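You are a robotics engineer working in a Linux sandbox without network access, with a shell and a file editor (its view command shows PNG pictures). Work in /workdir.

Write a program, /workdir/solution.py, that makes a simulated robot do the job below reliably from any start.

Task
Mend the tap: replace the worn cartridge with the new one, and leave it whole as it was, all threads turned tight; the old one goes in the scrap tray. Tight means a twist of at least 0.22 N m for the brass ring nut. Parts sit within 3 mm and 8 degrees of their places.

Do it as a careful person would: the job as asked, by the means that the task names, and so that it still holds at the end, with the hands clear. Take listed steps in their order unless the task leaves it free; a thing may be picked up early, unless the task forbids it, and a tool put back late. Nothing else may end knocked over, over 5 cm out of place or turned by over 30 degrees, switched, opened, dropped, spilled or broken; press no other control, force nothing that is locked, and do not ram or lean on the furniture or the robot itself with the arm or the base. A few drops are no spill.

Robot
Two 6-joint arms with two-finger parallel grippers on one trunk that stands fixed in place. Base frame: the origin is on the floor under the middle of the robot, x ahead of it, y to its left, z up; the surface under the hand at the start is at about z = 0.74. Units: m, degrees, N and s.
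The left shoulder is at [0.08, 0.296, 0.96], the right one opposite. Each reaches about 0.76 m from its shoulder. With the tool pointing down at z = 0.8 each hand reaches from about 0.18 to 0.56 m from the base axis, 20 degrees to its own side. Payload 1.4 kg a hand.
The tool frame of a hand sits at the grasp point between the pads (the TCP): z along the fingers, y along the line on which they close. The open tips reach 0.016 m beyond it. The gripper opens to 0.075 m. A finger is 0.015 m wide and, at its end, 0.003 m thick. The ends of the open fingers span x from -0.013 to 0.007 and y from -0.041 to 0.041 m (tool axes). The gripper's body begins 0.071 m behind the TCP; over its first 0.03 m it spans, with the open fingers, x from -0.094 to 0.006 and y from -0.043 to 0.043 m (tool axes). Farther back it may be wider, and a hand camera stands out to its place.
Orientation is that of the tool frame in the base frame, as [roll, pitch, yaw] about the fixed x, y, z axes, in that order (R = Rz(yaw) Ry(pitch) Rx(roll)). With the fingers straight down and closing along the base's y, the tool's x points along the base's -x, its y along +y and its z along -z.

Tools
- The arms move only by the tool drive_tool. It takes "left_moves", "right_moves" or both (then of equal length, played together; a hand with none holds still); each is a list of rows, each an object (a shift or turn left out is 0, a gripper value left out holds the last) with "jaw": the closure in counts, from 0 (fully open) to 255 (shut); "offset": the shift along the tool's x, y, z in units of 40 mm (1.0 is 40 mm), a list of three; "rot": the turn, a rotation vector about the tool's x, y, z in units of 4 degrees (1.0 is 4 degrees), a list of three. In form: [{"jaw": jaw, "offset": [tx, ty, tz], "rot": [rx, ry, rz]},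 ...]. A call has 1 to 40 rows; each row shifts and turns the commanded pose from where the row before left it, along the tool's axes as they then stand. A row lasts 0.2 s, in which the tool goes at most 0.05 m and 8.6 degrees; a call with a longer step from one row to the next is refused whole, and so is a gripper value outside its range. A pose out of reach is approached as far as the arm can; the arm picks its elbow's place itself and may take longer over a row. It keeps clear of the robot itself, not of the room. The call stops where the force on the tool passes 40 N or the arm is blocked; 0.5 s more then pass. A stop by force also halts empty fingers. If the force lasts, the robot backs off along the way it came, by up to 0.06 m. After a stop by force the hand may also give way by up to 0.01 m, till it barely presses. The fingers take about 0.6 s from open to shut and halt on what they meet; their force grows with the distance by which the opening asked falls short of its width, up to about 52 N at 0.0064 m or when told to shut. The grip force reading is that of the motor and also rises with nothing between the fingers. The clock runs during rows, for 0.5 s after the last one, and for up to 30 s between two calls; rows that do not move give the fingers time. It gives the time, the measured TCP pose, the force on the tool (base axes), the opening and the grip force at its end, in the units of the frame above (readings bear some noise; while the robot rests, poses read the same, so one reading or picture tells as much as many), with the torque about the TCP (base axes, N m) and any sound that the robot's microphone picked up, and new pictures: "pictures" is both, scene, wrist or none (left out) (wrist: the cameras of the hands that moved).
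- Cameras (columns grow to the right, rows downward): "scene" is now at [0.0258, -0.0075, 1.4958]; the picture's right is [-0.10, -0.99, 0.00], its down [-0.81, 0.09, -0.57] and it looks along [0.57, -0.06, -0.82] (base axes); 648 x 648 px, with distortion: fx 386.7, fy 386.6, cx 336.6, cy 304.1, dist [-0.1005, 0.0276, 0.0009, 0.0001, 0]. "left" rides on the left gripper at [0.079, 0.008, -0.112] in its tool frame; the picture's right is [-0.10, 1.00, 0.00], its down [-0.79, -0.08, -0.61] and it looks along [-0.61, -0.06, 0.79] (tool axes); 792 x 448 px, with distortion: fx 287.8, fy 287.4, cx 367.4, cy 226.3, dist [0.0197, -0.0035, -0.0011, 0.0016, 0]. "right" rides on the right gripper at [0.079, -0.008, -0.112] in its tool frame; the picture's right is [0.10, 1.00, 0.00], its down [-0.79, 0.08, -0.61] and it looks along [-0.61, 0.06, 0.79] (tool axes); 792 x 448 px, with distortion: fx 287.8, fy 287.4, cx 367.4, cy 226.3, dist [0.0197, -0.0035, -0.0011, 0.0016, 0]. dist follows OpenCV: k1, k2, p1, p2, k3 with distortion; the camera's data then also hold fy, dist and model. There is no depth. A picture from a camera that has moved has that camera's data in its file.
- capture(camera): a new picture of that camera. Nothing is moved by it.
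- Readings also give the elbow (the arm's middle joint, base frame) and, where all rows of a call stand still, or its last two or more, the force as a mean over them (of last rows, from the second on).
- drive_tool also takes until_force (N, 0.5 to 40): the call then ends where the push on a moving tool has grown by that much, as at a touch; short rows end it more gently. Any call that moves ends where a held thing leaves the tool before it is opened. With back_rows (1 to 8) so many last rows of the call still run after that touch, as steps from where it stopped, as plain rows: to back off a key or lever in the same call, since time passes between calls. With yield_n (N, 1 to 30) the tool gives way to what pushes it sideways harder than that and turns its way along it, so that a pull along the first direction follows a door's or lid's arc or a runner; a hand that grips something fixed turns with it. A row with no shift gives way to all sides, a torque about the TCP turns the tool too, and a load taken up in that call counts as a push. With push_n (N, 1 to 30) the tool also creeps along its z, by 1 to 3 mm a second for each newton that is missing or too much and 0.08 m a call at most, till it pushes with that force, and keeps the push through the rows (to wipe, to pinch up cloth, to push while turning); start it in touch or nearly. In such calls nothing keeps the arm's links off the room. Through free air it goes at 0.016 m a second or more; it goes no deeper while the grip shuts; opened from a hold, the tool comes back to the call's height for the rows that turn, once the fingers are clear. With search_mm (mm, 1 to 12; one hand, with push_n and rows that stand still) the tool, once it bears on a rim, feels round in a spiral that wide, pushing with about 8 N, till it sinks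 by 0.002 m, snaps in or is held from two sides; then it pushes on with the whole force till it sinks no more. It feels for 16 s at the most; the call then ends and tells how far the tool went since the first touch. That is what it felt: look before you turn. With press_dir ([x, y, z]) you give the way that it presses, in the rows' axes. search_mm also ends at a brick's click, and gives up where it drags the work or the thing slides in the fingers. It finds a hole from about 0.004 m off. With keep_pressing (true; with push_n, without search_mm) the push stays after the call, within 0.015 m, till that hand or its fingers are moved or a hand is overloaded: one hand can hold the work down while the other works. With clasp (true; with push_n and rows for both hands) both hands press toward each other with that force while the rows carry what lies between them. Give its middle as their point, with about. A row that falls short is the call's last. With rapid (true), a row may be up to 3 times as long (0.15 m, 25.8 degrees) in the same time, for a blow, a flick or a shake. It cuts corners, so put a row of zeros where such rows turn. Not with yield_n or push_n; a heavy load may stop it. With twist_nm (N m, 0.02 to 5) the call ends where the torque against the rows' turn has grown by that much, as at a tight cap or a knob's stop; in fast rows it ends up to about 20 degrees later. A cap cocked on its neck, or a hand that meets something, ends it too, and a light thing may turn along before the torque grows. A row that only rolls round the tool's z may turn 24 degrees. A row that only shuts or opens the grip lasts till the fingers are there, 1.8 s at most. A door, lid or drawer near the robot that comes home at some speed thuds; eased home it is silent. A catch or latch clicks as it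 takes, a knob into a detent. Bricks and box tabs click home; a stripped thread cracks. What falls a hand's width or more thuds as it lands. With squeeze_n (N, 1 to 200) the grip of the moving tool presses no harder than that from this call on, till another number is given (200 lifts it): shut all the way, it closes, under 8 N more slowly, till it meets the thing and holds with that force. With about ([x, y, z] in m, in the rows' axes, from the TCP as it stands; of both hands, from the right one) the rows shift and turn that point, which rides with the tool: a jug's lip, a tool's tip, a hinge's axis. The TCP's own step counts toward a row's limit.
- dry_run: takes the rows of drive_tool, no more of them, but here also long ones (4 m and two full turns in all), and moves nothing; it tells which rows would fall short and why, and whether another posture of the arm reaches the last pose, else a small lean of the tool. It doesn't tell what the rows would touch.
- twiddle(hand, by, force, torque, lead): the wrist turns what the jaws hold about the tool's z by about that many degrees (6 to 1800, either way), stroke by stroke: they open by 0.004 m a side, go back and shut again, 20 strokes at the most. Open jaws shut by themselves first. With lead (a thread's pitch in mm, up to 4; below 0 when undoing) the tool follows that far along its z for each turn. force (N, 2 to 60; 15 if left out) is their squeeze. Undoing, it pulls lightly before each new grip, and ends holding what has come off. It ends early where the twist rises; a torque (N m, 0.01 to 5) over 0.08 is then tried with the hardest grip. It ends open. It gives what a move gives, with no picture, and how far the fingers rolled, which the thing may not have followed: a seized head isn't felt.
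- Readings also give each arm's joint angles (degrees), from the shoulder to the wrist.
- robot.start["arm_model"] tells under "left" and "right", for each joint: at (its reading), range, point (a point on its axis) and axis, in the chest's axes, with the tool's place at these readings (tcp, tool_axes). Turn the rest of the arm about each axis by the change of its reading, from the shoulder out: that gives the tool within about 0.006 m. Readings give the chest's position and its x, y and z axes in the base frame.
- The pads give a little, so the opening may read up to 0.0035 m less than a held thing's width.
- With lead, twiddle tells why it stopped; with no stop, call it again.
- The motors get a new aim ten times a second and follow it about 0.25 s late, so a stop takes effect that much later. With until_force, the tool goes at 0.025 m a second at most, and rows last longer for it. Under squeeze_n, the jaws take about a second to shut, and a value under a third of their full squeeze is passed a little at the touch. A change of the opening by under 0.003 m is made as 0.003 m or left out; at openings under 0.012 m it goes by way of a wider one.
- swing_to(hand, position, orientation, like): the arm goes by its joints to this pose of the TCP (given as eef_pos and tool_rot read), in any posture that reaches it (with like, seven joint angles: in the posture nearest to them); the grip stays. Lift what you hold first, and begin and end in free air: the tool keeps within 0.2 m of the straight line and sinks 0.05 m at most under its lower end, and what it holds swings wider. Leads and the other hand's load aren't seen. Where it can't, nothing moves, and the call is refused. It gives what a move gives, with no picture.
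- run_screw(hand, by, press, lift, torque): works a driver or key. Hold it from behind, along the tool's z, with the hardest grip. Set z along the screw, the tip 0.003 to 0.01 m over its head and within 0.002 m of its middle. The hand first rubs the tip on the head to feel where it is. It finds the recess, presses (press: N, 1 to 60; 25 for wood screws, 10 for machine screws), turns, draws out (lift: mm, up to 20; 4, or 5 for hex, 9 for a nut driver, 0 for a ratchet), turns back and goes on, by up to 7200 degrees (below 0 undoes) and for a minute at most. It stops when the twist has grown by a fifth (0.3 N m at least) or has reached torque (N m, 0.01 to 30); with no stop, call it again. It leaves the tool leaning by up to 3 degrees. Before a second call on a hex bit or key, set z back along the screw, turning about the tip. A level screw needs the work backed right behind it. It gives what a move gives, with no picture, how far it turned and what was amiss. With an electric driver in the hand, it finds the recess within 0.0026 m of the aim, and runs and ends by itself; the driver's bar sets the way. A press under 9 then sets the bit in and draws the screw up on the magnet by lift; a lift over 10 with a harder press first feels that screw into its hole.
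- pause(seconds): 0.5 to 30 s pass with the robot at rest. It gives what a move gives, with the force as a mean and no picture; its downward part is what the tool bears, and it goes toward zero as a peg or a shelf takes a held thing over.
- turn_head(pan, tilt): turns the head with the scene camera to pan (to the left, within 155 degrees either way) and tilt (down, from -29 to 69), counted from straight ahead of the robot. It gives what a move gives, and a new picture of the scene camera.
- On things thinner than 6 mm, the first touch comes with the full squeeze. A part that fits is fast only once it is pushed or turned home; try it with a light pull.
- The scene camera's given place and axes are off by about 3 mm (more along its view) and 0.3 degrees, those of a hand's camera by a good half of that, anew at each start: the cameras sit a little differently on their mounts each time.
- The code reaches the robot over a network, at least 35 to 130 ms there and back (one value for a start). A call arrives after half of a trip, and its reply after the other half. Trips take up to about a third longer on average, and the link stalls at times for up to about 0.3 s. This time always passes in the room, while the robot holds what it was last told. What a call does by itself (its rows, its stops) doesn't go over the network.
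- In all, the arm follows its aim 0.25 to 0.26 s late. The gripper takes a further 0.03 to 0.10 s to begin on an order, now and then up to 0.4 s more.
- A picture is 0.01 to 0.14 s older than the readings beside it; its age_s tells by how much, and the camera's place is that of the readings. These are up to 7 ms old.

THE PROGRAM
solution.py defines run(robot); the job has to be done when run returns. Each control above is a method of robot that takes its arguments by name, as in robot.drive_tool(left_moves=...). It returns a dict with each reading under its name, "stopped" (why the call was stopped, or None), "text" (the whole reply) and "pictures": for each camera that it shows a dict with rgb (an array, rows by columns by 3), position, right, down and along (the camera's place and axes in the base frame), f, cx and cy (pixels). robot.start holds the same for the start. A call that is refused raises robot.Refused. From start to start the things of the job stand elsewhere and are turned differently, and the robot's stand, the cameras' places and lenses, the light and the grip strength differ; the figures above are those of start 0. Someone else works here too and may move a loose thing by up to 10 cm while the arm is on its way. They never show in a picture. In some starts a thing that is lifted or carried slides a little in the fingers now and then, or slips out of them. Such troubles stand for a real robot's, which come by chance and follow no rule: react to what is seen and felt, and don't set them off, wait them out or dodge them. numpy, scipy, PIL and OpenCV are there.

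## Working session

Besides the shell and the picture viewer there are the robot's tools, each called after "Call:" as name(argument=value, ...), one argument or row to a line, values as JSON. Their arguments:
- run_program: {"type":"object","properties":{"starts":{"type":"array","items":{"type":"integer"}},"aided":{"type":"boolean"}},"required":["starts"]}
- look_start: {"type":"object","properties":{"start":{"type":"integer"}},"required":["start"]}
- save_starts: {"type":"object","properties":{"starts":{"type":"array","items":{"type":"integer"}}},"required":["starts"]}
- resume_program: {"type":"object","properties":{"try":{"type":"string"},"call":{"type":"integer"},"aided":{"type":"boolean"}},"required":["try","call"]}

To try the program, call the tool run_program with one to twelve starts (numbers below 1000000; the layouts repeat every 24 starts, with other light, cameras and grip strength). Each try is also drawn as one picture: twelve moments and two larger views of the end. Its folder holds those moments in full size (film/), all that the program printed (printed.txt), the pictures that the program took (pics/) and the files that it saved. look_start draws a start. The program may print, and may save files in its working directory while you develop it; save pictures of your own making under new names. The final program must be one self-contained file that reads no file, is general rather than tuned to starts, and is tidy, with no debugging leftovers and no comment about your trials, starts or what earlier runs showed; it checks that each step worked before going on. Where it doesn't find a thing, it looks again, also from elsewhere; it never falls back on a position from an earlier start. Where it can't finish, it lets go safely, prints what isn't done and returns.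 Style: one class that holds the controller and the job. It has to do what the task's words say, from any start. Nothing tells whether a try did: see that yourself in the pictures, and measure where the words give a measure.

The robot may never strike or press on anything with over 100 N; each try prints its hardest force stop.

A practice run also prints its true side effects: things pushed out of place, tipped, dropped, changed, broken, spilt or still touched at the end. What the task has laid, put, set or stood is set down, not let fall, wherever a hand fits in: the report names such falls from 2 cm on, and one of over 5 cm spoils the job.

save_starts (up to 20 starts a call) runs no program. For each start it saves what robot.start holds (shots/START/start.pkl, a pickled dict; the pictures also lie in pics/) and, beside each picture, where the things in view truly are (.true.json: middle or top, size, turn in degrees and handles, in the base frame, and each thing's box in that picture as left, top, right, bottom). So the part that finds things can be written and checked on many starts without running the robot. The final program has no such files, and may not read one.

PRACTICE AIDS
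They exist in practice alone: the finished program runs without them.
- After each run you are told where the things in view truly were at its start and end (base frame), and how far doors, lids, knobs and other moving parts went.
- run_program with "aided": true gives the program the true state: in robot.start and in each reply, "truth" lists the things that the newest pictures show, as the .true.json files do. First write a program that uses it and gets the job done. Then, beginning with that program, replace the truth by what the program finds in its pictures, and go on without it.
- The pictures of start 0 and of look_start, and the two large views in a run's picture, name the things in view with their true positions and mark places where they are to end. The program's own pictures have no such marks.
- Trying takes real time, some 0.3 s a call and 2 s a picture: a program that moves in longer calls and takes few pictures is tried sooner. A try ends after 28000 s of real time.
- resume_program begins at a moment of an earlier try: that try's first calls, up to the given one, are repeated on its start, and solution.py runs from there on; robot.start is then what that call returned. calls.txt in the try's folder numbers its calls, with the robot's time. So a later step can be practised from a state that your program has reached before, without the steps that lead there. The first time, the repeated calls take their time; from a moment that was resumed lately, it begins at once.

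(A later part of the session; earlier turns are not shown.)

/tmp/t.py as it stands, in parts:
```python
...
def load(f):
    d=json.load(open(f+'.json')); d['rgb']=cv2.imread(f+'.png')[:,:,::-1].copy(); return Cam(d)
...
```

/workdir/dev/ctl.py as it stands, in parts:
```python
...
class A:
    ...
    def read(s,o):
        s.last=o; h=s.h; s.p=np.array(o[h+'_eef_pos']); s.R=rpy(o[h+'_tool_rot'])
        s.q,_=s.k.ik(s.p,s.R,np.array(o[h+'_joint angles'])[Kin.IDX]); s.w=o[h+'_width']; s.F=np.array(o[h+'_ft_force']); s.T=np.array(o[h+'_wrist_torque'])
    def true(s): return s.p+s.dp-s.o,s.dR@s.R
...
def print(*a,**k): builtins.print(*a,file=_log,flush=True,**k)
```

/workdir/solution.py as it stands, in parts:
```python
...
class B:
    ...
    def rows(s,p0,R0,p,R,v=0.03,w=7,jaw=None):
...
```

View /tmp/m.png

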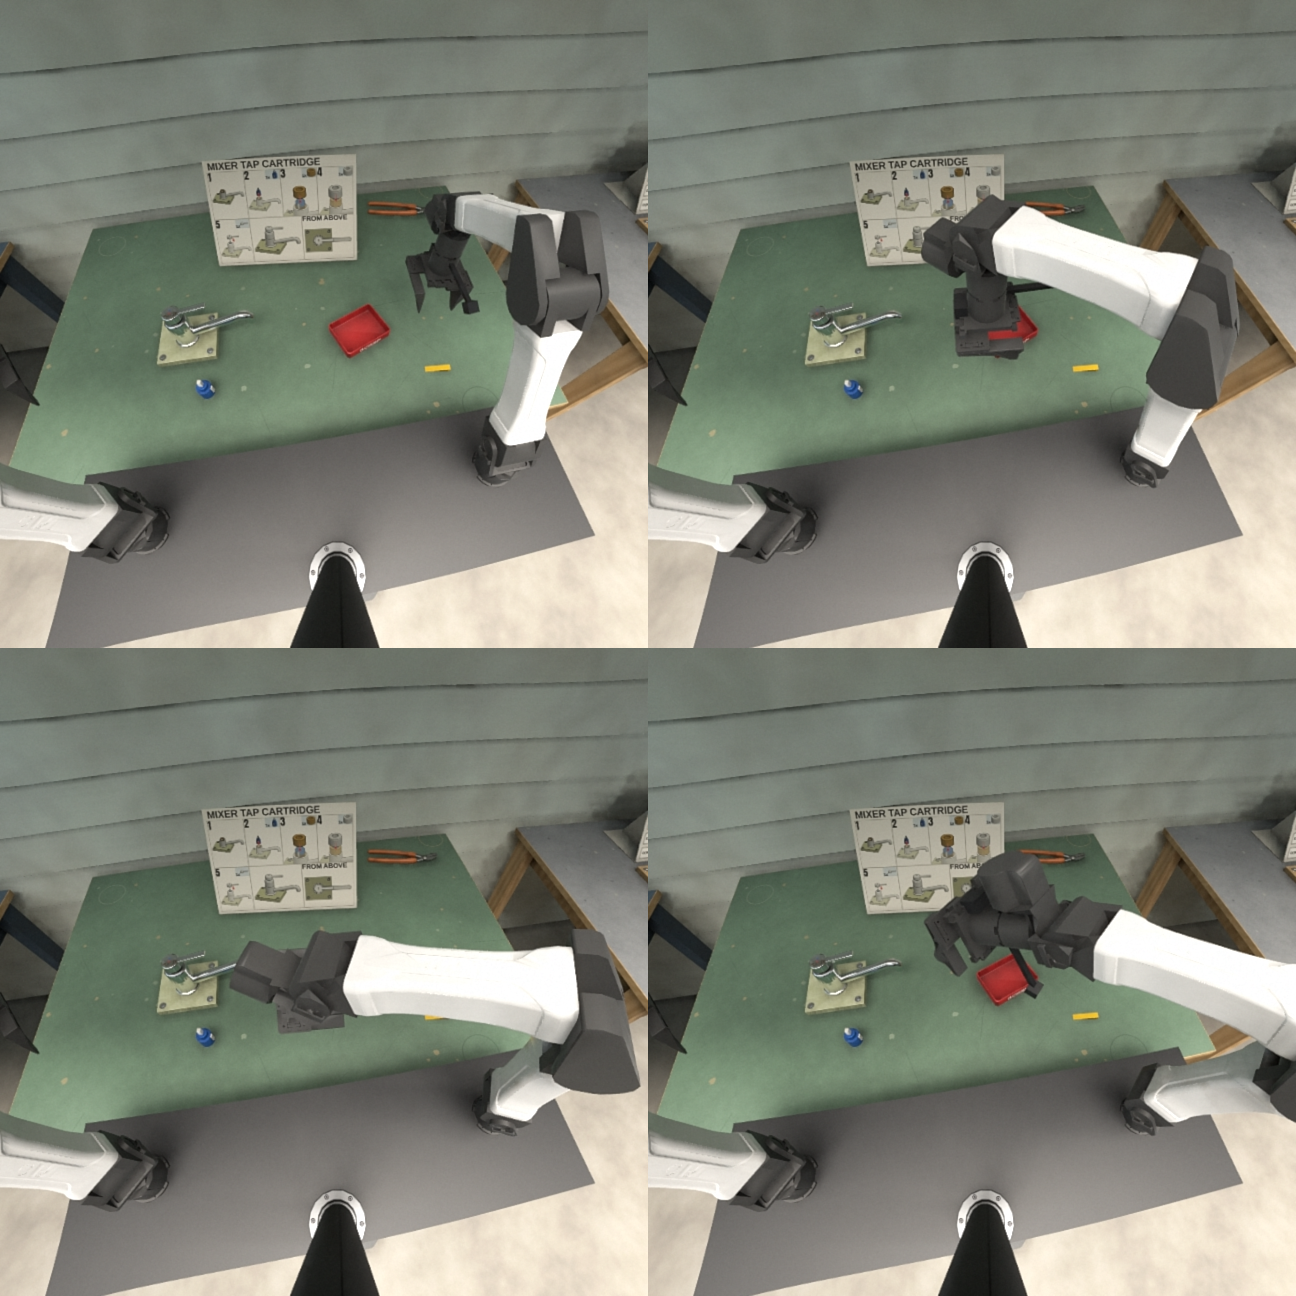

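```bash
mkdir -p /workdir/src; cd /workdir/src; cat > a_geom.py <<'E'
"""Mend a mixer tap: strip it, scrap the worn cartridge, fit the new one and rebuild it.

Lengths are metres and angles degrees, in the robot's base frame, unless a name says otherwise.
A pose is a position and a rotation matrix. A part's own frame sits in the middle of its foot,
with z up and x along its lever arm or key; the tap's frame has x along the spout.
"""
from types import SimpleNamespace as Record

import cv2
import numpy as np
from scipy import ndimage
from scipy.spatial.transform import Rotation

X, Y, Z = 0, 1, 2
UP = np.array([0.0, 0.0, 1.0])
MM = 1e-3
TABLE = 0.74


# ---------------------------------------------------------------- geometry

def spin(axis, degrees):
    """Rotation matrices about a coordinate axis."""
    angle = np.radians(degrees)
    i, j = (axis + 1) % 3, (axis + 2) % 3
    R = np.zeros(np.shape(angle) + (3, 3))
    R[..., axis, axis] = 1
    R[..., i, i] = R[..., j, j] = np.cos(angle)
    R[..., j, i] = np.sin(angle)
    R[..., i, j] = -np.sin(angle)
    return R


def apply(R, v):
    return (R @ np.asarray(v, float)[..., None])[..., 0]


def to_vector(R):
    return np.degrees(Rotation.from_matrix(R).as_rotvec())


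def to_matrix(vector):
    return Rotation.from_rotvec(np.radians(vector)).as_matrix()


def length(v):
    return np.linalg.norm(v, axis=-1)


def unit(v):
    return v / np.maximum(length(v), 1e-12)[..., None]


def wrap(degrees):
    return (degrees + 180) % 360 - 180


def bearing(v):
    return np.degrees(np.arctan2(v[..., Y], v[..., X]))


def pointing(heading, tilt=0.0):
    """Tool axes with the camera behind the heading and the fingers tilted forward along it."""
    return spin(Z, heading) @ spin(Y, 180 - np.asarray(tilt, float))


def nudged(p, R, x):
    """A pose shifted by x[:3] and turned about its own origin by the rotation vector x[3:]."""
    return p + x[:3], to_matrix(x[3:]) @ R


def difference(p, R, p0, R0):
    return np.r_[p - p0, to_vector(R @ R0.T)]


# ---------------------------------------------------------------- the arms
# Joints: swing, shoulder, elbow bend, wrist pitch, wrist side, roll; alike for both arms.

LINKS = np.array([0.264, 0.2522, 0.074])
SHOULDER_OFFSET = 0.02
TCP_FROM_WRIST = np.array([0.044, 0.0, 0.1663])
JOINT_LOW = np.array([-140.0, -85.0, 10.0, -70.0, -84.0, -116.0])
JOINT_HIGH = np.array([140.0, 114.0, 150.0, 100.0, 84.0, 116.0])
FRICTION = np.array([0.48, 0.85, 0.3, 0.38, 0.45, 0.4])     # how far a joint trails its aim
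BACKLASH = np.array([0.18, 0, 0, 0, 0, 0])                  # how far a link trails its motor
STIFFNESS = np.array([75.0, 80.0, 80.0, 10.0, 10.0, 10.0])  # N m per radian


def forward(base, q):
    pitch = np.radians(np.cumsum(q[..., 1:4], axis=-1))
    out, up = SHOULDER_OFFSET + np.sin(pitch) @ LINKS, np.cos(pitch) @ LINKS
    swing = spin(Z, q[..., 0])
    R = swing @ spin(Y, q[..., 1:4].sum(-1)) @ spin(X, q[..., 4]) @ spin(Z, q[..., 5])
    return base + apply(swing, np.stack([out, 0 * out, up], -1)) + apply(R, TCP_FROM_WRIST), R


def inverse(base, p, R):
    """Joints for tool poses, elbow up; the elbow comes out straight where a pose is too far."""
    wrist = p - apply(R, TCP_FROM_WRIST) - base
    swing = bearing(wrist)
    M = spin(Z, -swing) @ R
    pitch = np.arctan2(M[..., 0, 2], M[..., 2, 2]) % (2 * np.pi)
    side = -np.arcsin(np.clip(M[..., 1, 2], -1, 1))
    roll = np.arctan2(M[..., 1, 0], M[..., 1, 1])
    upper, fore, last = LINKS
    out = length(wrist[..., :2]) - SHOULDER_OFFSET - last * np.sin(pitch)
    up = wrist[..., Z] - last * np.cos(pitch)
    elbow = np.arccos(np.clip((out ** 2 + up ** 2 - upper ** 2 - fore ** 2) / (2 * upper * fore), -1, 1))
    shoulder = np.arctan2(out, up) - np.arctan2(fore * np.sin(elbow), upper + fore * np.cos(elbow))
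    return np.degrees(np.stack([np.radians(swing), shoulder, elbow, pitch - shoulder - elbow, side, roll], -1))


def slack(q):
    """Degrees left to the nearest joint limit."""
    return np.minimum(q - JOINT_LOW, JOINT_HIGH - q).min(-1)
E
cat > /tmp/t1.py <<'E'
exec(open('/workdir/src/a_geom.py').read())
import pickle, json
np.set_printoptions(precision=2,suppress=True,linewidth=200)
for i in range(24):
    s=pickle.load(open(f'/workdir/shots/{i}/start.pkl','rb'))
    T=json.load(open(f'/workdir/shots/{i}/pics/000_scene.true.json'))['things']
    tap=[t for t in T if t['name']=='chrome dome']
    out=[i,s['chest position'],s['head pan, tilt'],tap[0]['centre'][:2] if tap else None]
    for h,sg in (('left',1),('right',-1)):
        p=np.array(s[h+'_eef_pos']); R=Rotation.from_euler('xyz',s[h+'_tool_rot'],degrees=True).as_matrix()
        base=np.array(s['chest position'])+[0.06,0.3*sg,0]
        q=inverse(base,p,R); j=np.array(s[h+'_joint angles'])
        r=np.array([-sg*j[0],j[1],j[3]-13.755,j[4]+13.755,sg*(90-j[5]),-sg*j[6]])
        p2,R2=forward(base,q)
        out+=[p,round(abs(q-r).max(),2),abs(p2-p).max()<1e-9 and abs(R2-R).max()<1e-9]
    print(*out)
print(q,r)
E
python3 /tmp/t1.py
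```

```text
0 [0.0, -0.0, 0.9599] [-6.0, 54.9] [0.49, 0.2] [0.31 0.24 1.03] 0.1 True [ 0.26 -0.08  1.03] 0.1 True
1 [0.0002, -0.0001, 0.96] [6.0, 51.8] [0.49, 0.2] [0.31 0.24 1.03] 0.07 True [ 0.4  -0.3   0.88] 0.12 True
2 [-0.0001, -0.0001, 0.96] [-3.2, 55.8] [0.54, 0.3] [0.21 0.51 1.03] 0.08 True [ 0.4  -0.3   0.88] 0.14 True
3 [-0.0001, 0.0001, 0.9601] [-7.4, 57.9] [0.49, 0.25] [0.32 0.23 1.03] 0.12 True [ 0.4  -0.3   0.88] 0.09 True
4 [0.0001, 0.0, 0.96] [4.5, 56.0] [0.49, 0.3] [0.3  0.31 1.03] 0.06 True [ 0.4  -0.3   0.88] 0.13 True
5 [0.0001, 0.0, 0.9601] [-3.4, 56.7] [0.49, 0.25] [0.29 0.26 1.03] 0.07 True [ 0.4  -0.3   0.89] 0.1 True
6 [0.0, -0.0, 0.9601] [17.1, 58.6] [0.49, 0.3] [0.29 0.27 1.03] 0.16 True [ 0.4  -0.3   0.89] 0.05 True
7 [-0.0, 0.0002, 0.9599] [12.4, 59.9] [0.49, 0.35] [0.28 0.31 1.03] 0.08 True [ 0.4  -0.3   0.88] 0.1 True
8 [-0.0, -0.0001, 0.96] [2.0, 40.6] [0.49, 0.25] [0.33 0.28 1.03] 0.14 True [ 0.4  -0.3   0.88] 0.06 True
9 [0.0, -0.0001, 0.9601] [-45.5, 55.1] [0.523, -0.24] [0.31 0.3  1.02] 0.07 True [ 0.29 -0.44  1.03] 0.02 True
10 [-0.0, 0.0001, 0.96] [-0.2, 55.8] [0.49, 0.25] [0.29 0.26 1.03] 0.1 True [ 0.26 -0.07  1.03] 0.13 True
11 [-0.0, -0.0002, 0.9601] [16.8, 62.8] [0.49, 0.35] [0.27 0.36 1.03] 0.08 True [ 0.4  -0.3   0.88] 0.05 True
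12 [-0.0, 0.0, 0.96] [14.0, 56.6] [0.49, 0.3] [0.33 0.28 1.03] 0.12 True [ 0.4  -0.3   0.89] 0.03 True
13 [0.0001, -0.0, 0.9601] [20.1, 59.3] [0.49, 0.35] [0.17 0.53 1.02] 0.06 True [ 0.4  -0.3   0.89] 0.13 True
14 [-0.0, 0.0001, 0.96] [3.0, 61.2] [0.49, 0.2] [0.23 0.49 1.03] 0.05 True [ 0.4  -0.3   0.89] 0.08 True
15 [-0.0, -0.0001, 0.9599] [45.4, 52.3] [0.276, 0.559] [0.16 0.54 1.02] 0.07 True [ 0.4  -0.3   0.89] 0.13 True
16 [-0.0001, 0.0002, 0.9601] [-3.4, 53.6] [0.49, 0.25] [0.31 0.24 1.03] 0.06 True [ 0.26 -0.08  1.03] 0.09 True
17 [-0.0, -0.0001, 0.9599] [-3.0, 52.8] [0.49, 0.25] [0.29 0.27 1.03] 0.09 True [ 0.4  -0.3   0.88] 0.1 True
18 [-0.0002, 0.0001, 0.96] [10.9, 49.2] [0.49, 0.35] [0.29 0.35 1.03] 0.13 True [ 0.4  -0.3   0.89] 0.12 True
19 [-0.0, -0.0001, 0.96] [-8.0, 64.6] [0.49, 0.25] [0.21 0.51 1.02] 0.08 True [ 0.4  -0.3   0.89] 0.11 True
20 [0.0001, 0.0001, 0.96] [11.7, 63.9] [0.49, 0.2] [0.28 0.28 1.02] 0.07 True [ 0.4  -0.3   0.88] 0.06 True
21 [-0.0001, 0.0, 0.9601] [1.4, 61.2] [0.49, 0.25] [0.2  0.51 1.02] 0.08 True [ 0.4  -0.3   0.89] 0.14 True
22 [-0.0002, 0.0002, 0.9599] [-6.9, 53.2] [0.54, 0.25] [0.21 0.51 1.03] 0.09 True [ 0.4  -0.3   0.89] 0.1 True
23 [0.0, 0.0003, 0.96] [0.6, 57.5] [0.49, 0.25] [0.31 0.23 1.03] 0.1 True [ 0.4  -0.3   0.89] 0.1 True
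[ 0.21 26.5  79.74 73.45  0.4  -0.49] [ 0.3  26.5  79.75 73.36  0.4  -0.4 ]
```

```bash
cd /workdir; head -c 1500 runs/017_start4/calls.txt; echo; ls runs/017_start4; cat runs/014_start6/pics/074_left.json; echo; grep -n -i "heard\|STOP" runs/017_start4/log.txt | cut -c1-260 | head -20; grep -n "pull\|push" runs/015_start4/log.txt | sed 's/  */ /g' | cut -c1-200 | head -40
```

```text
1 3.0 s drive_tool
2 3.0 s capture
3 5.9 s drive_tool
4 5.9 s capture
5 7.5 s drive_tool
6 7.6 s capture
7 8.6 s drive_tool
8 8.6 s capture
9 9.7 s drive_tool
10 9.7 s capture
11 10.5 s drive_tool
12 11.3 s drive_tool
13 12.0 s drive_tool
14 12.8 s drive_tool
15 13.5 s drive_tool
16 14.3 s drive_tool
17 15.1 s drive_tool
18 15.8 s drive_tool
19 16.6 s drive_tool
20 17.3 s drive_tool
21 18.1 s drive_tool
22 18.8 s drive_tool
23 18.9 s capture
24 19.7 s drive_tool
25 20.4 s drive_tool
26 21.2 s drive_tool
27 21.9 s drive_tool
28 22.7 s drive_tool
29 23.4 s drive_tool
30 24.2 s drive_tool
31 24.9 s drive_tool
32 25.7 s drive_tool
33 26.4 s drive_tool
34 27.2 s drive_tool
35 27.9 s drive_tool
36 28.0 s capture
37 28.8 s drive_tool
38 29.6 s drive_tool
39 30.3 s drive_tool
40 31.1 s drive_tool
41 31.8 s drive_tool
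42 32.6 s drive_tool
43 33.3 s drive_tool
44 34.1 s drive_tool
45 34.9 s drive_tool
46 35.6 s drive_tool
47 36.4 s drive_tool
48 37.1 s drive_tool
49 37.2 s capture
50 38.4 s drive_tool
51 38.4 s capture
52 39.5 s drive_tool
53 39.5 s capture
54 41.0 s drive_tool
55 41.0 s capture
56 42.0 s drive_tool
57 42.0 s capture
58 43.1 s drive_tool
59 43.1 s capture
60 44.7 s drive_tool
61 44.8 s capture
62 46.0 s drive_tool
63 47.1 s drive_tool
64 48.3 s drive_tool
65 49.5 s drive_tool
66 50.6 s drive_tool
67 51.8 s drive_tool
68 52.9 s drive_tool
69 54.1 s drive_tool
70 55.2 s drive_tool
71 56.4 s drive_tool
72 56.4 s capture
73 57.8 s drive_tool
74 57.9 s capture
75 61.3 s dri
calls.txt
film
film.png
log.txt
pics
printed.txt
solution.py
{"position": [0.2719, 0.2792, 0.954], "right": [0.5354, 0.8447, 0.0059], "down": [0.6751, -0.4321, 0.598], "along": [0.5076, -0.3161, -0.8014], "f": 287.8, "cx": 367.4, "cy": 226.3, "fy": 287.4, "dist": [0.0197, -0.0035, -0.0011, 0.0016, 0], "model": "radial", "age_s": 0.116}
52:STOP t 872.3 p [  3.8  -1.1 116. ] r [ 1.7 -3.9 -0.3] off [0. 0. 0. 0. 0. 0.] F [ 4.5 -0.1  4.2] T [0.07 0.08 0.  ] w 0.0524 stopped in row 4 (left hand): the arm was blocked; the commanded pose is now the measured one ['stopped in row 4 (left hand): the ar
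53:push 19.7 t 872.3 p [  3.8  -1.1 116. ] r [ 1.7 -3.9 -0.3] off [0. 0. 0. 0. 0. 0.] F [ 4.5 -0.1  4.2] T [0.07 0.08 0.  ] w 0.0524 stopped in row 4 (left hand): the arm was blocked; the commanded pose is now the measured one ['stopped in row 4 (left hand): t
54:final t 872.3 p [  3.8  -1.1 116. ] r [ 1.7 -3.9 -0.3] off [0. 0. 0. 0. 0. 0.] F [ 4.5 -0.1  4.2] T [0.07 0.08 0.  ] w 0.0524 stopped in row 4 (left hand): the arm was blocked; the commanded pose is now the measured one ['stopped in row 4 (left hand): the a
81:STOP t 1021.0 p [ -1.8   6.3 143.2] r [  4.4   0.9 -86.5] off [0. 0. 0. 0. 0. 0.] F [-1.3  0.3 -0.4] T [0.06 0.01 0.07] w 0.0409 stopped in row 3 (left hand): it sank and bears again, or is held from two sides; the commanded pose is now the measured one ['t
82:search 6.9 t 1021.0 p [ -1.8   6.3 143.2] r [  4.4   0.9 -86.5] off [0. 0. 0. 0. 0. 0.] F [-1.3  0.3 -0.4] T [0.06 0.01 0.07] w 0.0409 stopped in row 3 (left hand): it sank and bears again, or is held from two sides; the commanded pose is now the measured o
95:push -4.5 t 1067.3 p [ -1.2   4.5 131.8] r [ -1.4   1.3 -79.7] off [-0.1  3.3  3.2 -3.2 -3.3 -0.5] F [-7.2  0.5 22.9] T [-0.18 -0.67 -0.2 ] w 0.0409  ['heard: snap']
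97:STOP t 1070.2 p [ -2.5   6.4 126.5] r [ -3.7   3.3 -78.8] off [0. 0. 0. 0. 0. 0.] F [-2.  -1.1  4. ] T [ 0.19 -0.62 -0.16] w 0.0412 stopped in row 4 (left hand): the arm was blocked (hand on something outside); the commanded pose is now the measured one ['s
98:push -9.8 t 1070.2 p [ -2.5   6.4 126.5] r [ -3.7   3.3 -78.8] off [0. 0. 0. 0. 0. 0.] F [-2.  -1.1  4. ] T [ 0.19 -0.62 -0.16] w 0.0412 stopped in row 4 (left hand): the arm was blocked (hand on something outside); the commanded pose is now the measured on
99: t 1075.6 p [ -1.6  13.  156. ] r [ -1.1   4.8 -78.7] off [-0.1 -1.4 -1.2  1.6  1.8  0.4] F [-1.2 -0.5 -2.7] T [-0.09 -0.03  0.02] w 0.0406  ['heard: pop']
104:STOP t 1096.7 p [ -1.9   2.4 132.1] r [  0.2  -0.2 -75.6] off [0. 0. 0. 0. 0. 0.] F [-1.7  0.5 -2.4] T [ 0.11  0.06 -0.04] w 0.0406 stopped in row 3 (left hand): it sank and bears again, or is held from two sides; the commanded pose is now the measured one
105:search -4.2 t 1096.7 p [ -1.9   2.4 132.1] r [  0.2  -0.2 -75.6] off [0. 0. 0. 0. 0. 0.] F [-1.7  0.5 -2.4] T [ 0.11  0.06 -0.04] w 0.0406 stopped in row 3 (left hand): it sank and bears again, or is held from two sides; the commanded pose is now the measu
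113:STOP t 1133.4 p [ -0.2   7.2 132.5] r [ -0.    1.2 -85.1] off [0. 0. 0. 0. 0. 0.] F [ 0.  -0.1 -0.3] T [0.1  0.05 0.01] w 0.0406 stopped in row 3 (left hand): it sank and bears again, or is held from two sides; the commanded pose is now the measured one ['
114:search -3.7 t 1133.4 p [ -0.2   7.2 132.5] r [ -0.    1.2 -85.1] off [0. 0. 0. 0. 0. 0.] F [ 0.  -0.1 -0.3] T [0.1  0.05 0.01] w 0.0406 stopped in row 3 (left hand): it sank and bears again, or is held from two sides; the commanded pose is now the measured
120:push -13.3 t 1138.7 p [  0.    3.2 123. ] r [ -1.    1.  -85.1] off [-0.1  5.   3.  -1.8 -4.7 -0.4] F [ 3.2 -0.2 17.5] T [-0.14  0.36  0.06] w 0.0406  ['heard: snap']
```

```bash
cd /workdir; sed 's/  */ /g; s/\[ /[/g; s/ \]/]/g' runs/016_start4/log.txt | cut -c1-190 | head -60; ls runs/015_start4 runs/011_start4; grep -h "pull\|push\|down" runs/012_start4/log.txt | sed 's/  */ /g; s/\[ /[/g; s/ \]/]/g' | cut -c1-170 | head -30
```

```text
 look true [1.3 0.4 160.3] [-0.1 -0.1 0.4] corr [1.3 0.6 -2.2] [1.8 -2.9 -1.] n 109 4 rms 0.11
 look true [-2.1 1. 97.6] [0.6 0. 89.8] corr [0.1 1.5 -0.2] [1.8 -2.5 -1.2] n 75 3 rms 0.11
turn 50 t 673.9 p [0.3 -0.7 97.9] r [-0.6 -0.1 50.5] off [0.1 0.7 -1. 0.8 0.3 -0.8] F [-5.6 -1.6 -1.8] T [0.17 0.41 0.01] w 0.0456 
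turn 10 t 677.8 p [-0.4 0. 98.1] r [-0.2 -0.5 10.5] off [0.1 0.8 -1.2 0.9 0.1 -0.8] F [-6.3 0.6 -1.] T [0. 0.26 0.1] w 0.0456 
turn -6 t 679.4 p [-0.6 0.4 97.9] r [-0.3 -0.2 -5.3] off [0.2 0.5 -0.6 0.3 0.3 -0.9] F [-7.5 -1.2 -1.4] T [0.17 -0.07 0.13] w 0.0453 
turn -30 t 681.9 p [-0.7 1.1 97.3] r [-0.3 0. -29.6] off [0.2 0. -0. -0.1 0.2 -0.6] F [7.8 0. 2.] T [0.05 0.07 0.1] w 0.0453 
turn -70 t 685.7 p [-0.8 2.1 96.] r [-0.5 0.1 -69.7] off [0.3 -0.4 0.4 -0.5 0.1 -0.3] F [7.4 -0.4 -0.1] T [0.03 0.1 0.07] w 0.0453 
turn -86 t 687.2 p [-0.7 2.2 94.9] r [-0.6 0. -84.6] off [0.3 -0.7 0.8 -0.6 0.1 -1.4] F [9.1 -0.8 1.4] T [0.18 0.66 0.38] w 0.0453 
 look true [-0.2 -0.6 96.] [-0.2 -0.5 -84.4] corr [0.6 -1.3 0.9] [1.3 -2.9 -1.] n 93 2 rms 0.12
 TRUTH brass ring nut [0.49, 0.3, 0.83] [0.047, 0.047, 0.027] -99.0 0 [0.816, 0.843]
 look true [0.2 0.3 97.1] [0.2 -0.4 89.7] corr [0.6 -1.3 0.9] [1.3 -2.9 -1.] n 74 4 rms 0.21
turn 82 t 705.9 p [2. -0.2 95.6] r [-0.4 0.2 85.6] off [0.1 0.4 -1.1 1. 0.3 -3.9] F [-0.1 -0.6 -1.3] T [0.09 0.62 0.6] w 0.0462 
 look true [2.4 2.9 94.3] [0.5 -0.2 85.6] corr [1. 1.8 -0.4] [1.8 -2. -0.9] n 69 1 rms 0.12
 TRUTH brass ring nut [0.49, 0.3, 0.83] [0.047, 0.047, 0.027] -103.0 0 [0.816, 0.843]
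 look true [-18.9 -2.1 169.] [-0.1 -1.3 0.] corr [0.9 0.6 -1.7] [1.9 -3. -1.] n 105 3 rms 0.11
 TRUTH brass ring nut [0.49, 0.3, 0.83] [0.047, 0.047, 0.027] -103.0 0 [0.816, 0.843]
 TRUTH worn cartridge [0.489, 0.3, 0.838] [0.035, 0.037, 0.066] -91.0 0 [0.805, 0.871]
dome t 726.7 p [-165. -3.1 21.6] r [-0.1 0.2 -0.2] off [-0.1 0.2 -0.2 -0. 0.1 -0.2] F [-3.1 -0.9 1.1] T [0.05 -0.07 0.02] w 0.0524 
 look true [0.8 -2.3 171.8] [-0. -0. -0.5] corr [1.8 -2.7 -2.] [1.8 -2.8 -1.4] n 99 3 rms 0.12
 look true [2.1 1.1 170.6] [-0.1 -0.5 -0.] corr [1.5 -2.1 -2.1] [1.8 -2.8 -1.3] n 100 3 rms 0.12
 TRUTH chrome dome [0.492, 0.302, 0.906] [0.054, 0.054, 0.034] -88.0 1 [0.889, 0.923]
in hand [0.0758 -0.8569 21.5521]
--- 0 0 0
 look true [-0.1 0.5 136.8] [0.1 0.1 0.3] corr [1.7 -0.2 -1.8] [2. -2.7 -1.1] n 93 2 rms 0.1
sunk 1.2 t 757.3 p [0.2 0.1 97.7] r [0. -0.2 0.2] off [-0.2 1.5 0.8 -1.3 -0. 0.1] F [5.6 0. 6.5] T [0.05 -0.01 -0.01] w 0.0524 
push 0.9 t 758.7 p [0.2 -0.4 97.4] r [0.2 -0.1 0.1] off [-0.1 2.2 1.3 -2.7 0.2 -0.1] F [-0.8 -0.1 8.] T [0.01 -0.08 0.] w 0.0524 
push 0.2 t 760.0 p [0.2 -0.4 96.7] r [0.2 -0.1 0.1] off [-0. 4.1 1.8 -4.3 0.4 -0.1] F [0.7 0.5 13.9] T [0. -0.01 0.01] w 0.0524 
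push -1.1 t 761.4 p [0.1 0. 95.4] r [0.3 -0.3 0.1] off [0. 6.1 2.1 -5.7 0.5 -0.1] F [3.7 0.3 20.9] T [0.1 0. 0.03] w 0.0524 ['heard: snap']
push -3.2 t 762.7 p [-1.8 0. 93.3] r [0.5 0. 0.1] off [-0.1 8.3 3.2 -8.4 0.7 -0.3] F [1.1 0.2 28.8] T [0.11 -0.17 -0.01] w 0.0524 
 look true [0. -0.5 97.3] [-0. -0.5 -0.] corr [3.5 -0.7 2.2] [1.5 -3.3 -1.1] n 91 2 rms 0.1
 TRUTH chrome dome [0.49, 0.3, 0.832] [0.054, 0.054, 0.034] -88.0 0 [0.815, 0.849]
 t 769.6 p [-4.6 -3.2 160.] r [-0.6 -3.2 -0.2] off [-0. 0.6 -0.9 0.5 -0.4 0.1] F [-10.5 0.1 -2.5] T [-0.02 -0.04 -0.01] w 0.0524 ['heard: pop']
pulled at 20
--- 0.002 0 0
 look true [-0.4 -0.8 132.1] [0.3 0.6 0.] corr [1.1 -0.1 -1.8] [1.9 -2.8 -1.] n 92 2 rms 0.1
sunk 28.0 t 781.5 p [2.5 -2. 124.5] r [-0. -0.2 -0.2] off [0.2 1.3 0.5 -0.5 -0.1 -0.] F [7.6 -0.2 6.4] T [0.07 0. -0.03] w 0.0524 
push 27.5 t 782.9 p [2.7 -1.5 124.] r [0.2 -0.2 -0.2] off [-0. 2.3 1.2 -2.5 0.1 -0.1] F [0.8 0. 8.2] T [0.15 -0.02 0.03] w 0.0524 
push 27.0 t 784.2 p [2.4 -0.8 123.5] r [0.4 -0.2 -0.1] off [0. 4.2 1.7 -4.2 0.2 -0.2] F [4.2 0.5 14.9] T [0.07 0.08 -0.01] w 0.0524 
 look true [2.8 -2.8 125.1] [0.6 -0.2 -0.2] corr [1.5 -2.1 -0.2] [2.1 -2.8 -1.2] n 93 3 rms 0.11
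 TRUTH chrome dome [0.493, 0.299, 0.86] [0.054, 0.054, 0.034] -88.0 0 [0.843, 0.877]
pulled at 0
--- 0 0.002 0
 look true [1.5 0.9 135.7] [-0.1 -0.4 -0.3] corr [1.3 -2.7 -1.5] [2.2 -2.7 -1.3] n 95 3 rms 0.13
sunk 28.4 t 799.1 p [0.5 1.6 125.] r [-0.3 -0.4 0.] off [-0.2 1.3 0.6 -0.3 -0.2 -0.4] F [9.5 0.7 6.2] T [-0.02 0.09 0.04] w 0.0524 
push 27.9 t 800.5 p [0.7 1.5 124.5] r [-0.1 -0.4 -0.1] off [-0.1 2.3 1.2 -2.4 0.1 -0.1] F [7. 0.1 8.9] T [-0.04 0.13 -0.01] w 0.0524 
push 27.1 t 801.8 p [0.5 1.2 123.7] r [-0.1 -0.3 -0.1] off [-0. 4. 1.9 -4.3 0.5 -0.2] F [1.5 0.6 13.2] T [-0.06 0. 0.] w 0.0524 
 look true [0.4 2. 124.9] [-0.4 -0.5 -0.] corr [1.2 -1.9 -0.3] [1.8 -2.9 -1.2] n 93 2 rms 0.09
 TRUTH chrome dome [0.491, 0.303, 0.86] [0.054, 0.054, 0.034] -88.0 1 [0.842, 0.877]
pulled at 0
--- -0.0035 0 0
 look true [-2.2 1.3 133.7] [0.2 0. 0.] corr [1.6 -0.1 -1.8] [2.1 -2.7 -1.] n 92 2 rms 0.11
sunk 28.1 t 815.9 p [-2.3 -1.7 124.6] r [-0.1 -0.7 -0.] off [0.2 1.6 1.3 -0.5 -0.4 0.2] F [6. 1.1 7.6] T [0.12 -0.09 0.03] w 0.0524 
push 27.5 t 817.2 p [-2. -0.7 124.] r [0.1 -0.7 0.1] off [0.1 2.2 1.2 -2.4 0.1 -0.1] F [3.7 -0.7 8.6] T [0.17 -0.06 0.01] w 0.0524 
push 26.9 t 818.6 p [-2.1 -0.7 123.4] r [0.5 -0.7 0.1] off [-0.1 4.1 1.8 -4.1 0.1 -0.3] F [-1.8 -1.2 11.6] T [0.23 -0.1 0.] w 0.0524 
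 look true [-2.6 -2.6 125.2] [0.5 -0.9 -0.1] corr [1.1 -2. 0.] [2. -2.9 -1.2] n 92 3 rms 0.1
 TRUTH chrome dome [0.488, 0.299, 0.86] [0.054, 0.054, 0.034] -88.0 0 [0.843, 0.877]
pulled at 0
 look true [1.6 -0.3 136.7] [0.1 -0.2 -0.2] corr [1.2 -1.4 -1.8] [2.1 -2.7 -1.2] n 95 3 rms 0.1
final t 841.1 p [4.8 -0.8 113.6] r [0.2 -0.8 -0.2] off [0. 7.8 3. -6.8 1. -0.1] F [-1.7 -1. 23.4] T [-0.02 -0.02 -0.02] w 0.0524 
runs/011_start4:
calls.txt
film
film.png
log.txt
pics
printed.txt
solution.py

runs/015_start4:
calls.txt
film
film.png
log.txt
pics
printed.txt
solution.py
pull t 482.7 p [2.8 -0.4 101.] r [-0.6 -0.6 0.3] off [-0. -1.6 -0.4 1.4 -0.2 0.] F [-1.4 0.6 7.] T [-0.06 -0.13 0.03] w 0.0335 ['stops so far: 2']
pull t 484.1 p [2.9 0.1 101.7] r [-0.7 -0.6 0.5] off [0.1 -2.9 -1.2 3.1 -0.3 0.] F [-5.7 0.2 0.2] T [-0.04 -0.17 0.] w 0.0335 ['stops so far: 2']
pull t 485.4 p [3.1 -0.5 102.1] r [-0.7 -0.3 0.4] off [-0.1 -4.9 -1.2 4.1 -0.6 0.2] F [-5.5 -1.3 -4.] T [-0.12 -0.1 -0.02] w 0.0335 ['stops so far: 2']
pull t 486.8 p [3.1 -1. 104.1] r [-0.7 -0.2 0.4] off [-0.1 -5.9 -2.2 6. -0.8 0.1] F [-7. -0.2 -9.8] T [-0.04 -0.11 0.] w 0.0335 ['stops so far: 2']
pull t 488.2 p [-25.2 -2.1 131.3] r [-0.6 6.6 0.6] off [-0.1 -6.7 -0.4 -2.2 -1. 0.2] F [0.8 0.2 -2.1] T [-0.01 -0.1 -0.05] w 0.0335 ['stops so far: 2']
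down t 503.2 p [2.9 0.3 107.5] r [-0.6 -0.8 0.5] off [-0.2 1. 0.5 -0.6 0.1 -0.3] F [2. 0.1 3.5] T [0.05 0.01 -0.01] w 0.0335 ['stops so far: 2']
push t 504.6 p [3.1 -0.1 107.3] r [-0.6 -0.8 0.4] off [-0.1 1.4 0.8 -1.5 0.2 -0.] F [-4. -0.3 3.8] T [-0.02 -0.05 0.02] w 0.0335 ['stops so far: 2']
push t 505.9 p [3. -0.8 104.2] r [-0.5 -0.8 0.3] off [-0.1 2.9 0.9 -2.4 0.3 -0.1] F [-5. 0.4 7.5] T [-0.05 0. -0.02] w 0.0335 ['stops so far: 2']
push t 507.3 p [2.9 0.1 98.8] r [-0.5 -0.7 0.3] off [0.1 5. 1.9 -4.5 0.7 -0.1] F [1.5 -0.8 15.7] T [0.03 0.06 -0.01] w 0.0335 ['stops so far: 2']
pulled at 15
down t 524.5 p [5.6 -0.6 117.7] r [-0.6 -1.5 0.3] off [0.2 1.7 1.8 -1.8 -0.2 0.3] F [0.3 0.7 4.7] T [0.04 -0.12 0.] w 0.0335 ['stops so far: 2']
push t 525.8 p [5.8 -0. 118.1] r [-0.6 -1.5 0.3] off [0.1 1.4 0.9 -1.6 0.2 0.] F [-0.5 -0.3 2.4] T [0. -0.02 0.06] w 0.0335 ['stops so far: 2']
push t 527.2 p [5.7 -0. 117.6] r [-0.5 -1.5 0.4] off [-0. 3. 1.3 -2.7 0.3 -0.2] F [1.9 1.2 8.5] T [0.06 -0.09 0.03] w 0.0335 ['stops so far: 2']
push t 528.5 p [5.3 0.9 116.5] r [-0.4 -1.3 0.4] off [0.1 5.2 2.7 -5.2 0.6 -0.1] F [-3.6 -1.3 14.9] T [0.15 -0.26 0.03] w 0.0335 ['stops so far: 2']
pulled at 0
down t 537.8 p [2.2 -1.5 110.7] r [-0.8 -1.2 0.4] off [0. 1.1 -0.3 -0.3 0.4 0.2] F [2.1 0.4 1.1] T [-0.05 0.06 -0.05] w 0.0335 ['stops so far: 2']
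push t 539.1 p [2.4 -1. 108.5] r [-0.8 -1.3 0.5] off [0.1 1.5 0.2 -0.9 0.2 -0.1] F [3. 1. 3.9] T [-0.01 0.01 0.02] w 0.0335 ['stops so far: 2']
push t 540.5 p [2.3 -1. 104.1] r [-0.8 -1.4 0.3] off [-0. 2.9 0.5 -1.8 0.5 -0.] F [1.7 0.4 7.6] T [0.05 -0.04 -0.02] w 0.0335 ['stops so far: 2']
push t 541.8 p [2. -1. 102.2] r [-0.8 -1.4 0.3] off [0. 5.3 2.1 -4.7 0.8 -0.2] F [4.4 -0.2 17.2] T [0.08 0.06 0.01] w 0.0335 ['stops so far: 2']
pulled at 15
down t 559.0 p [2. -0.3 109.] r [-0.6 -1.4 0.2] off [0.1 0.5 0.1 -0.1 -0. 0.2] F [0.6 0.8 0.9] T [-0.02 0.05 0.] w 0.0335 ['stops so far: 2']
push t 560.4 p [1.6 -0.3 108.] r [-0.6 -1.4 0.3] off [0. 1.6 0.3 -1.1 0.2 -0.1] F [6. -0.4 6.7] T [0.02 0.03 0.01] w 0.0335 ['stops so far: 2']
push t 561.7 p [1.6 -0.1 104.2] r [-0.5 -1.5 0.3] off [-0. 2.9 0.6 -1.9 0.3 -0.1] F [1.6 -0.1 8.2] T [-0.03 0.02 0.] w 0.0335 ['stops so far: 2']
push t 563.0 p [1.4 0.3 98.6] r [-0.4 -1.6 0.3] off [0. 5.2 1.4 -3.8 0.6 -0.2] F [-0.9 -0.3 16.8] T [0.03 0. -0.01] w 0.0335 ['stops so far: 2']
pulled at 15
down t 580.5 p [4.2 -2.4 118.9] r [-0.7 -1.4 0.3] off [0.2 1.7 2. -2.2 0.3 0.4] F [8.3 0.7 8.5] T [-0.06 0.03 -0.03] w 0.0335 ['stops so far: 2']
push t 581.8 p [4.6 -1.9 119.1] r [-0.7 -1.5 0.3] off [0.1 1.5 0.8 -1.4 0.2 0.] F [-4. -0.1 3.] T [-0.04 -0.03 -0.02] w 0.0335 ['stops so far: 2']
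push t 583.2 p [4.5 -1.7 118.9] r [-0.6 -1.5 0.3] off [-0. 3. 1.4 -2.8 0.3 -0.1] F [-1.7 0.1 8.6] T [-0.1 0.01 0.02] w 0.0335 ['stops so far: 2']
push t 584.5 p [4.4 -1.2 117.7] r [-0.6 -1.5 0.4] off [0.1 5.3 2.3 -4.9 0.7 -0.2] F [6.3 0.7 17.6] T [-0.19 0.05 0.] w 0.0335 ['stops so far: 2']
pulled at 0
```

```bash
cd /workdir/src; cat > /tmp/collect.py <<'E'
import pickle
def run(robot):
    st=robot.start; rows={}
    for h,sg in (('left',1),('right',-1)):
        base=np.array(st['chest position'])+[0.06,0.3*sg,0]
        q=inverse(base,np.array(st[h+'_eef_pos']),Rotation.from_euler('xyz',st[h+'_tool_rot'],degrees=True).as_matrix())
        home=np.array([sg*95,0,85,85,0,0.]); mid=home.copy(); mid[0]=q[0]
        Q=np.r_[np.linspace(q,mid,10),np.linspace(mid,home,28)[1:]]
        p,R=forward(base,Q)
        rows[h+'_moves']=[{'offset':(R[i].T@(p[i+1]-p[i])/0.04).tolist(),'rot':(to_vector(R[i].T@R[i+1])/4).tolist()} for i in range(len(Q)-1)]
    o=robot.drive_tool(**rows)
    print(o['stopped'],o['left_eef_pos'],o['right_eef_pos'])
    o=robot.capture(camera='scene')
    pickle.dump(o,open('survey.pkl','wb'))
E
cat a_geom.py /tmp/collect.py > ../solution.py
```

```text
(no output)
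```

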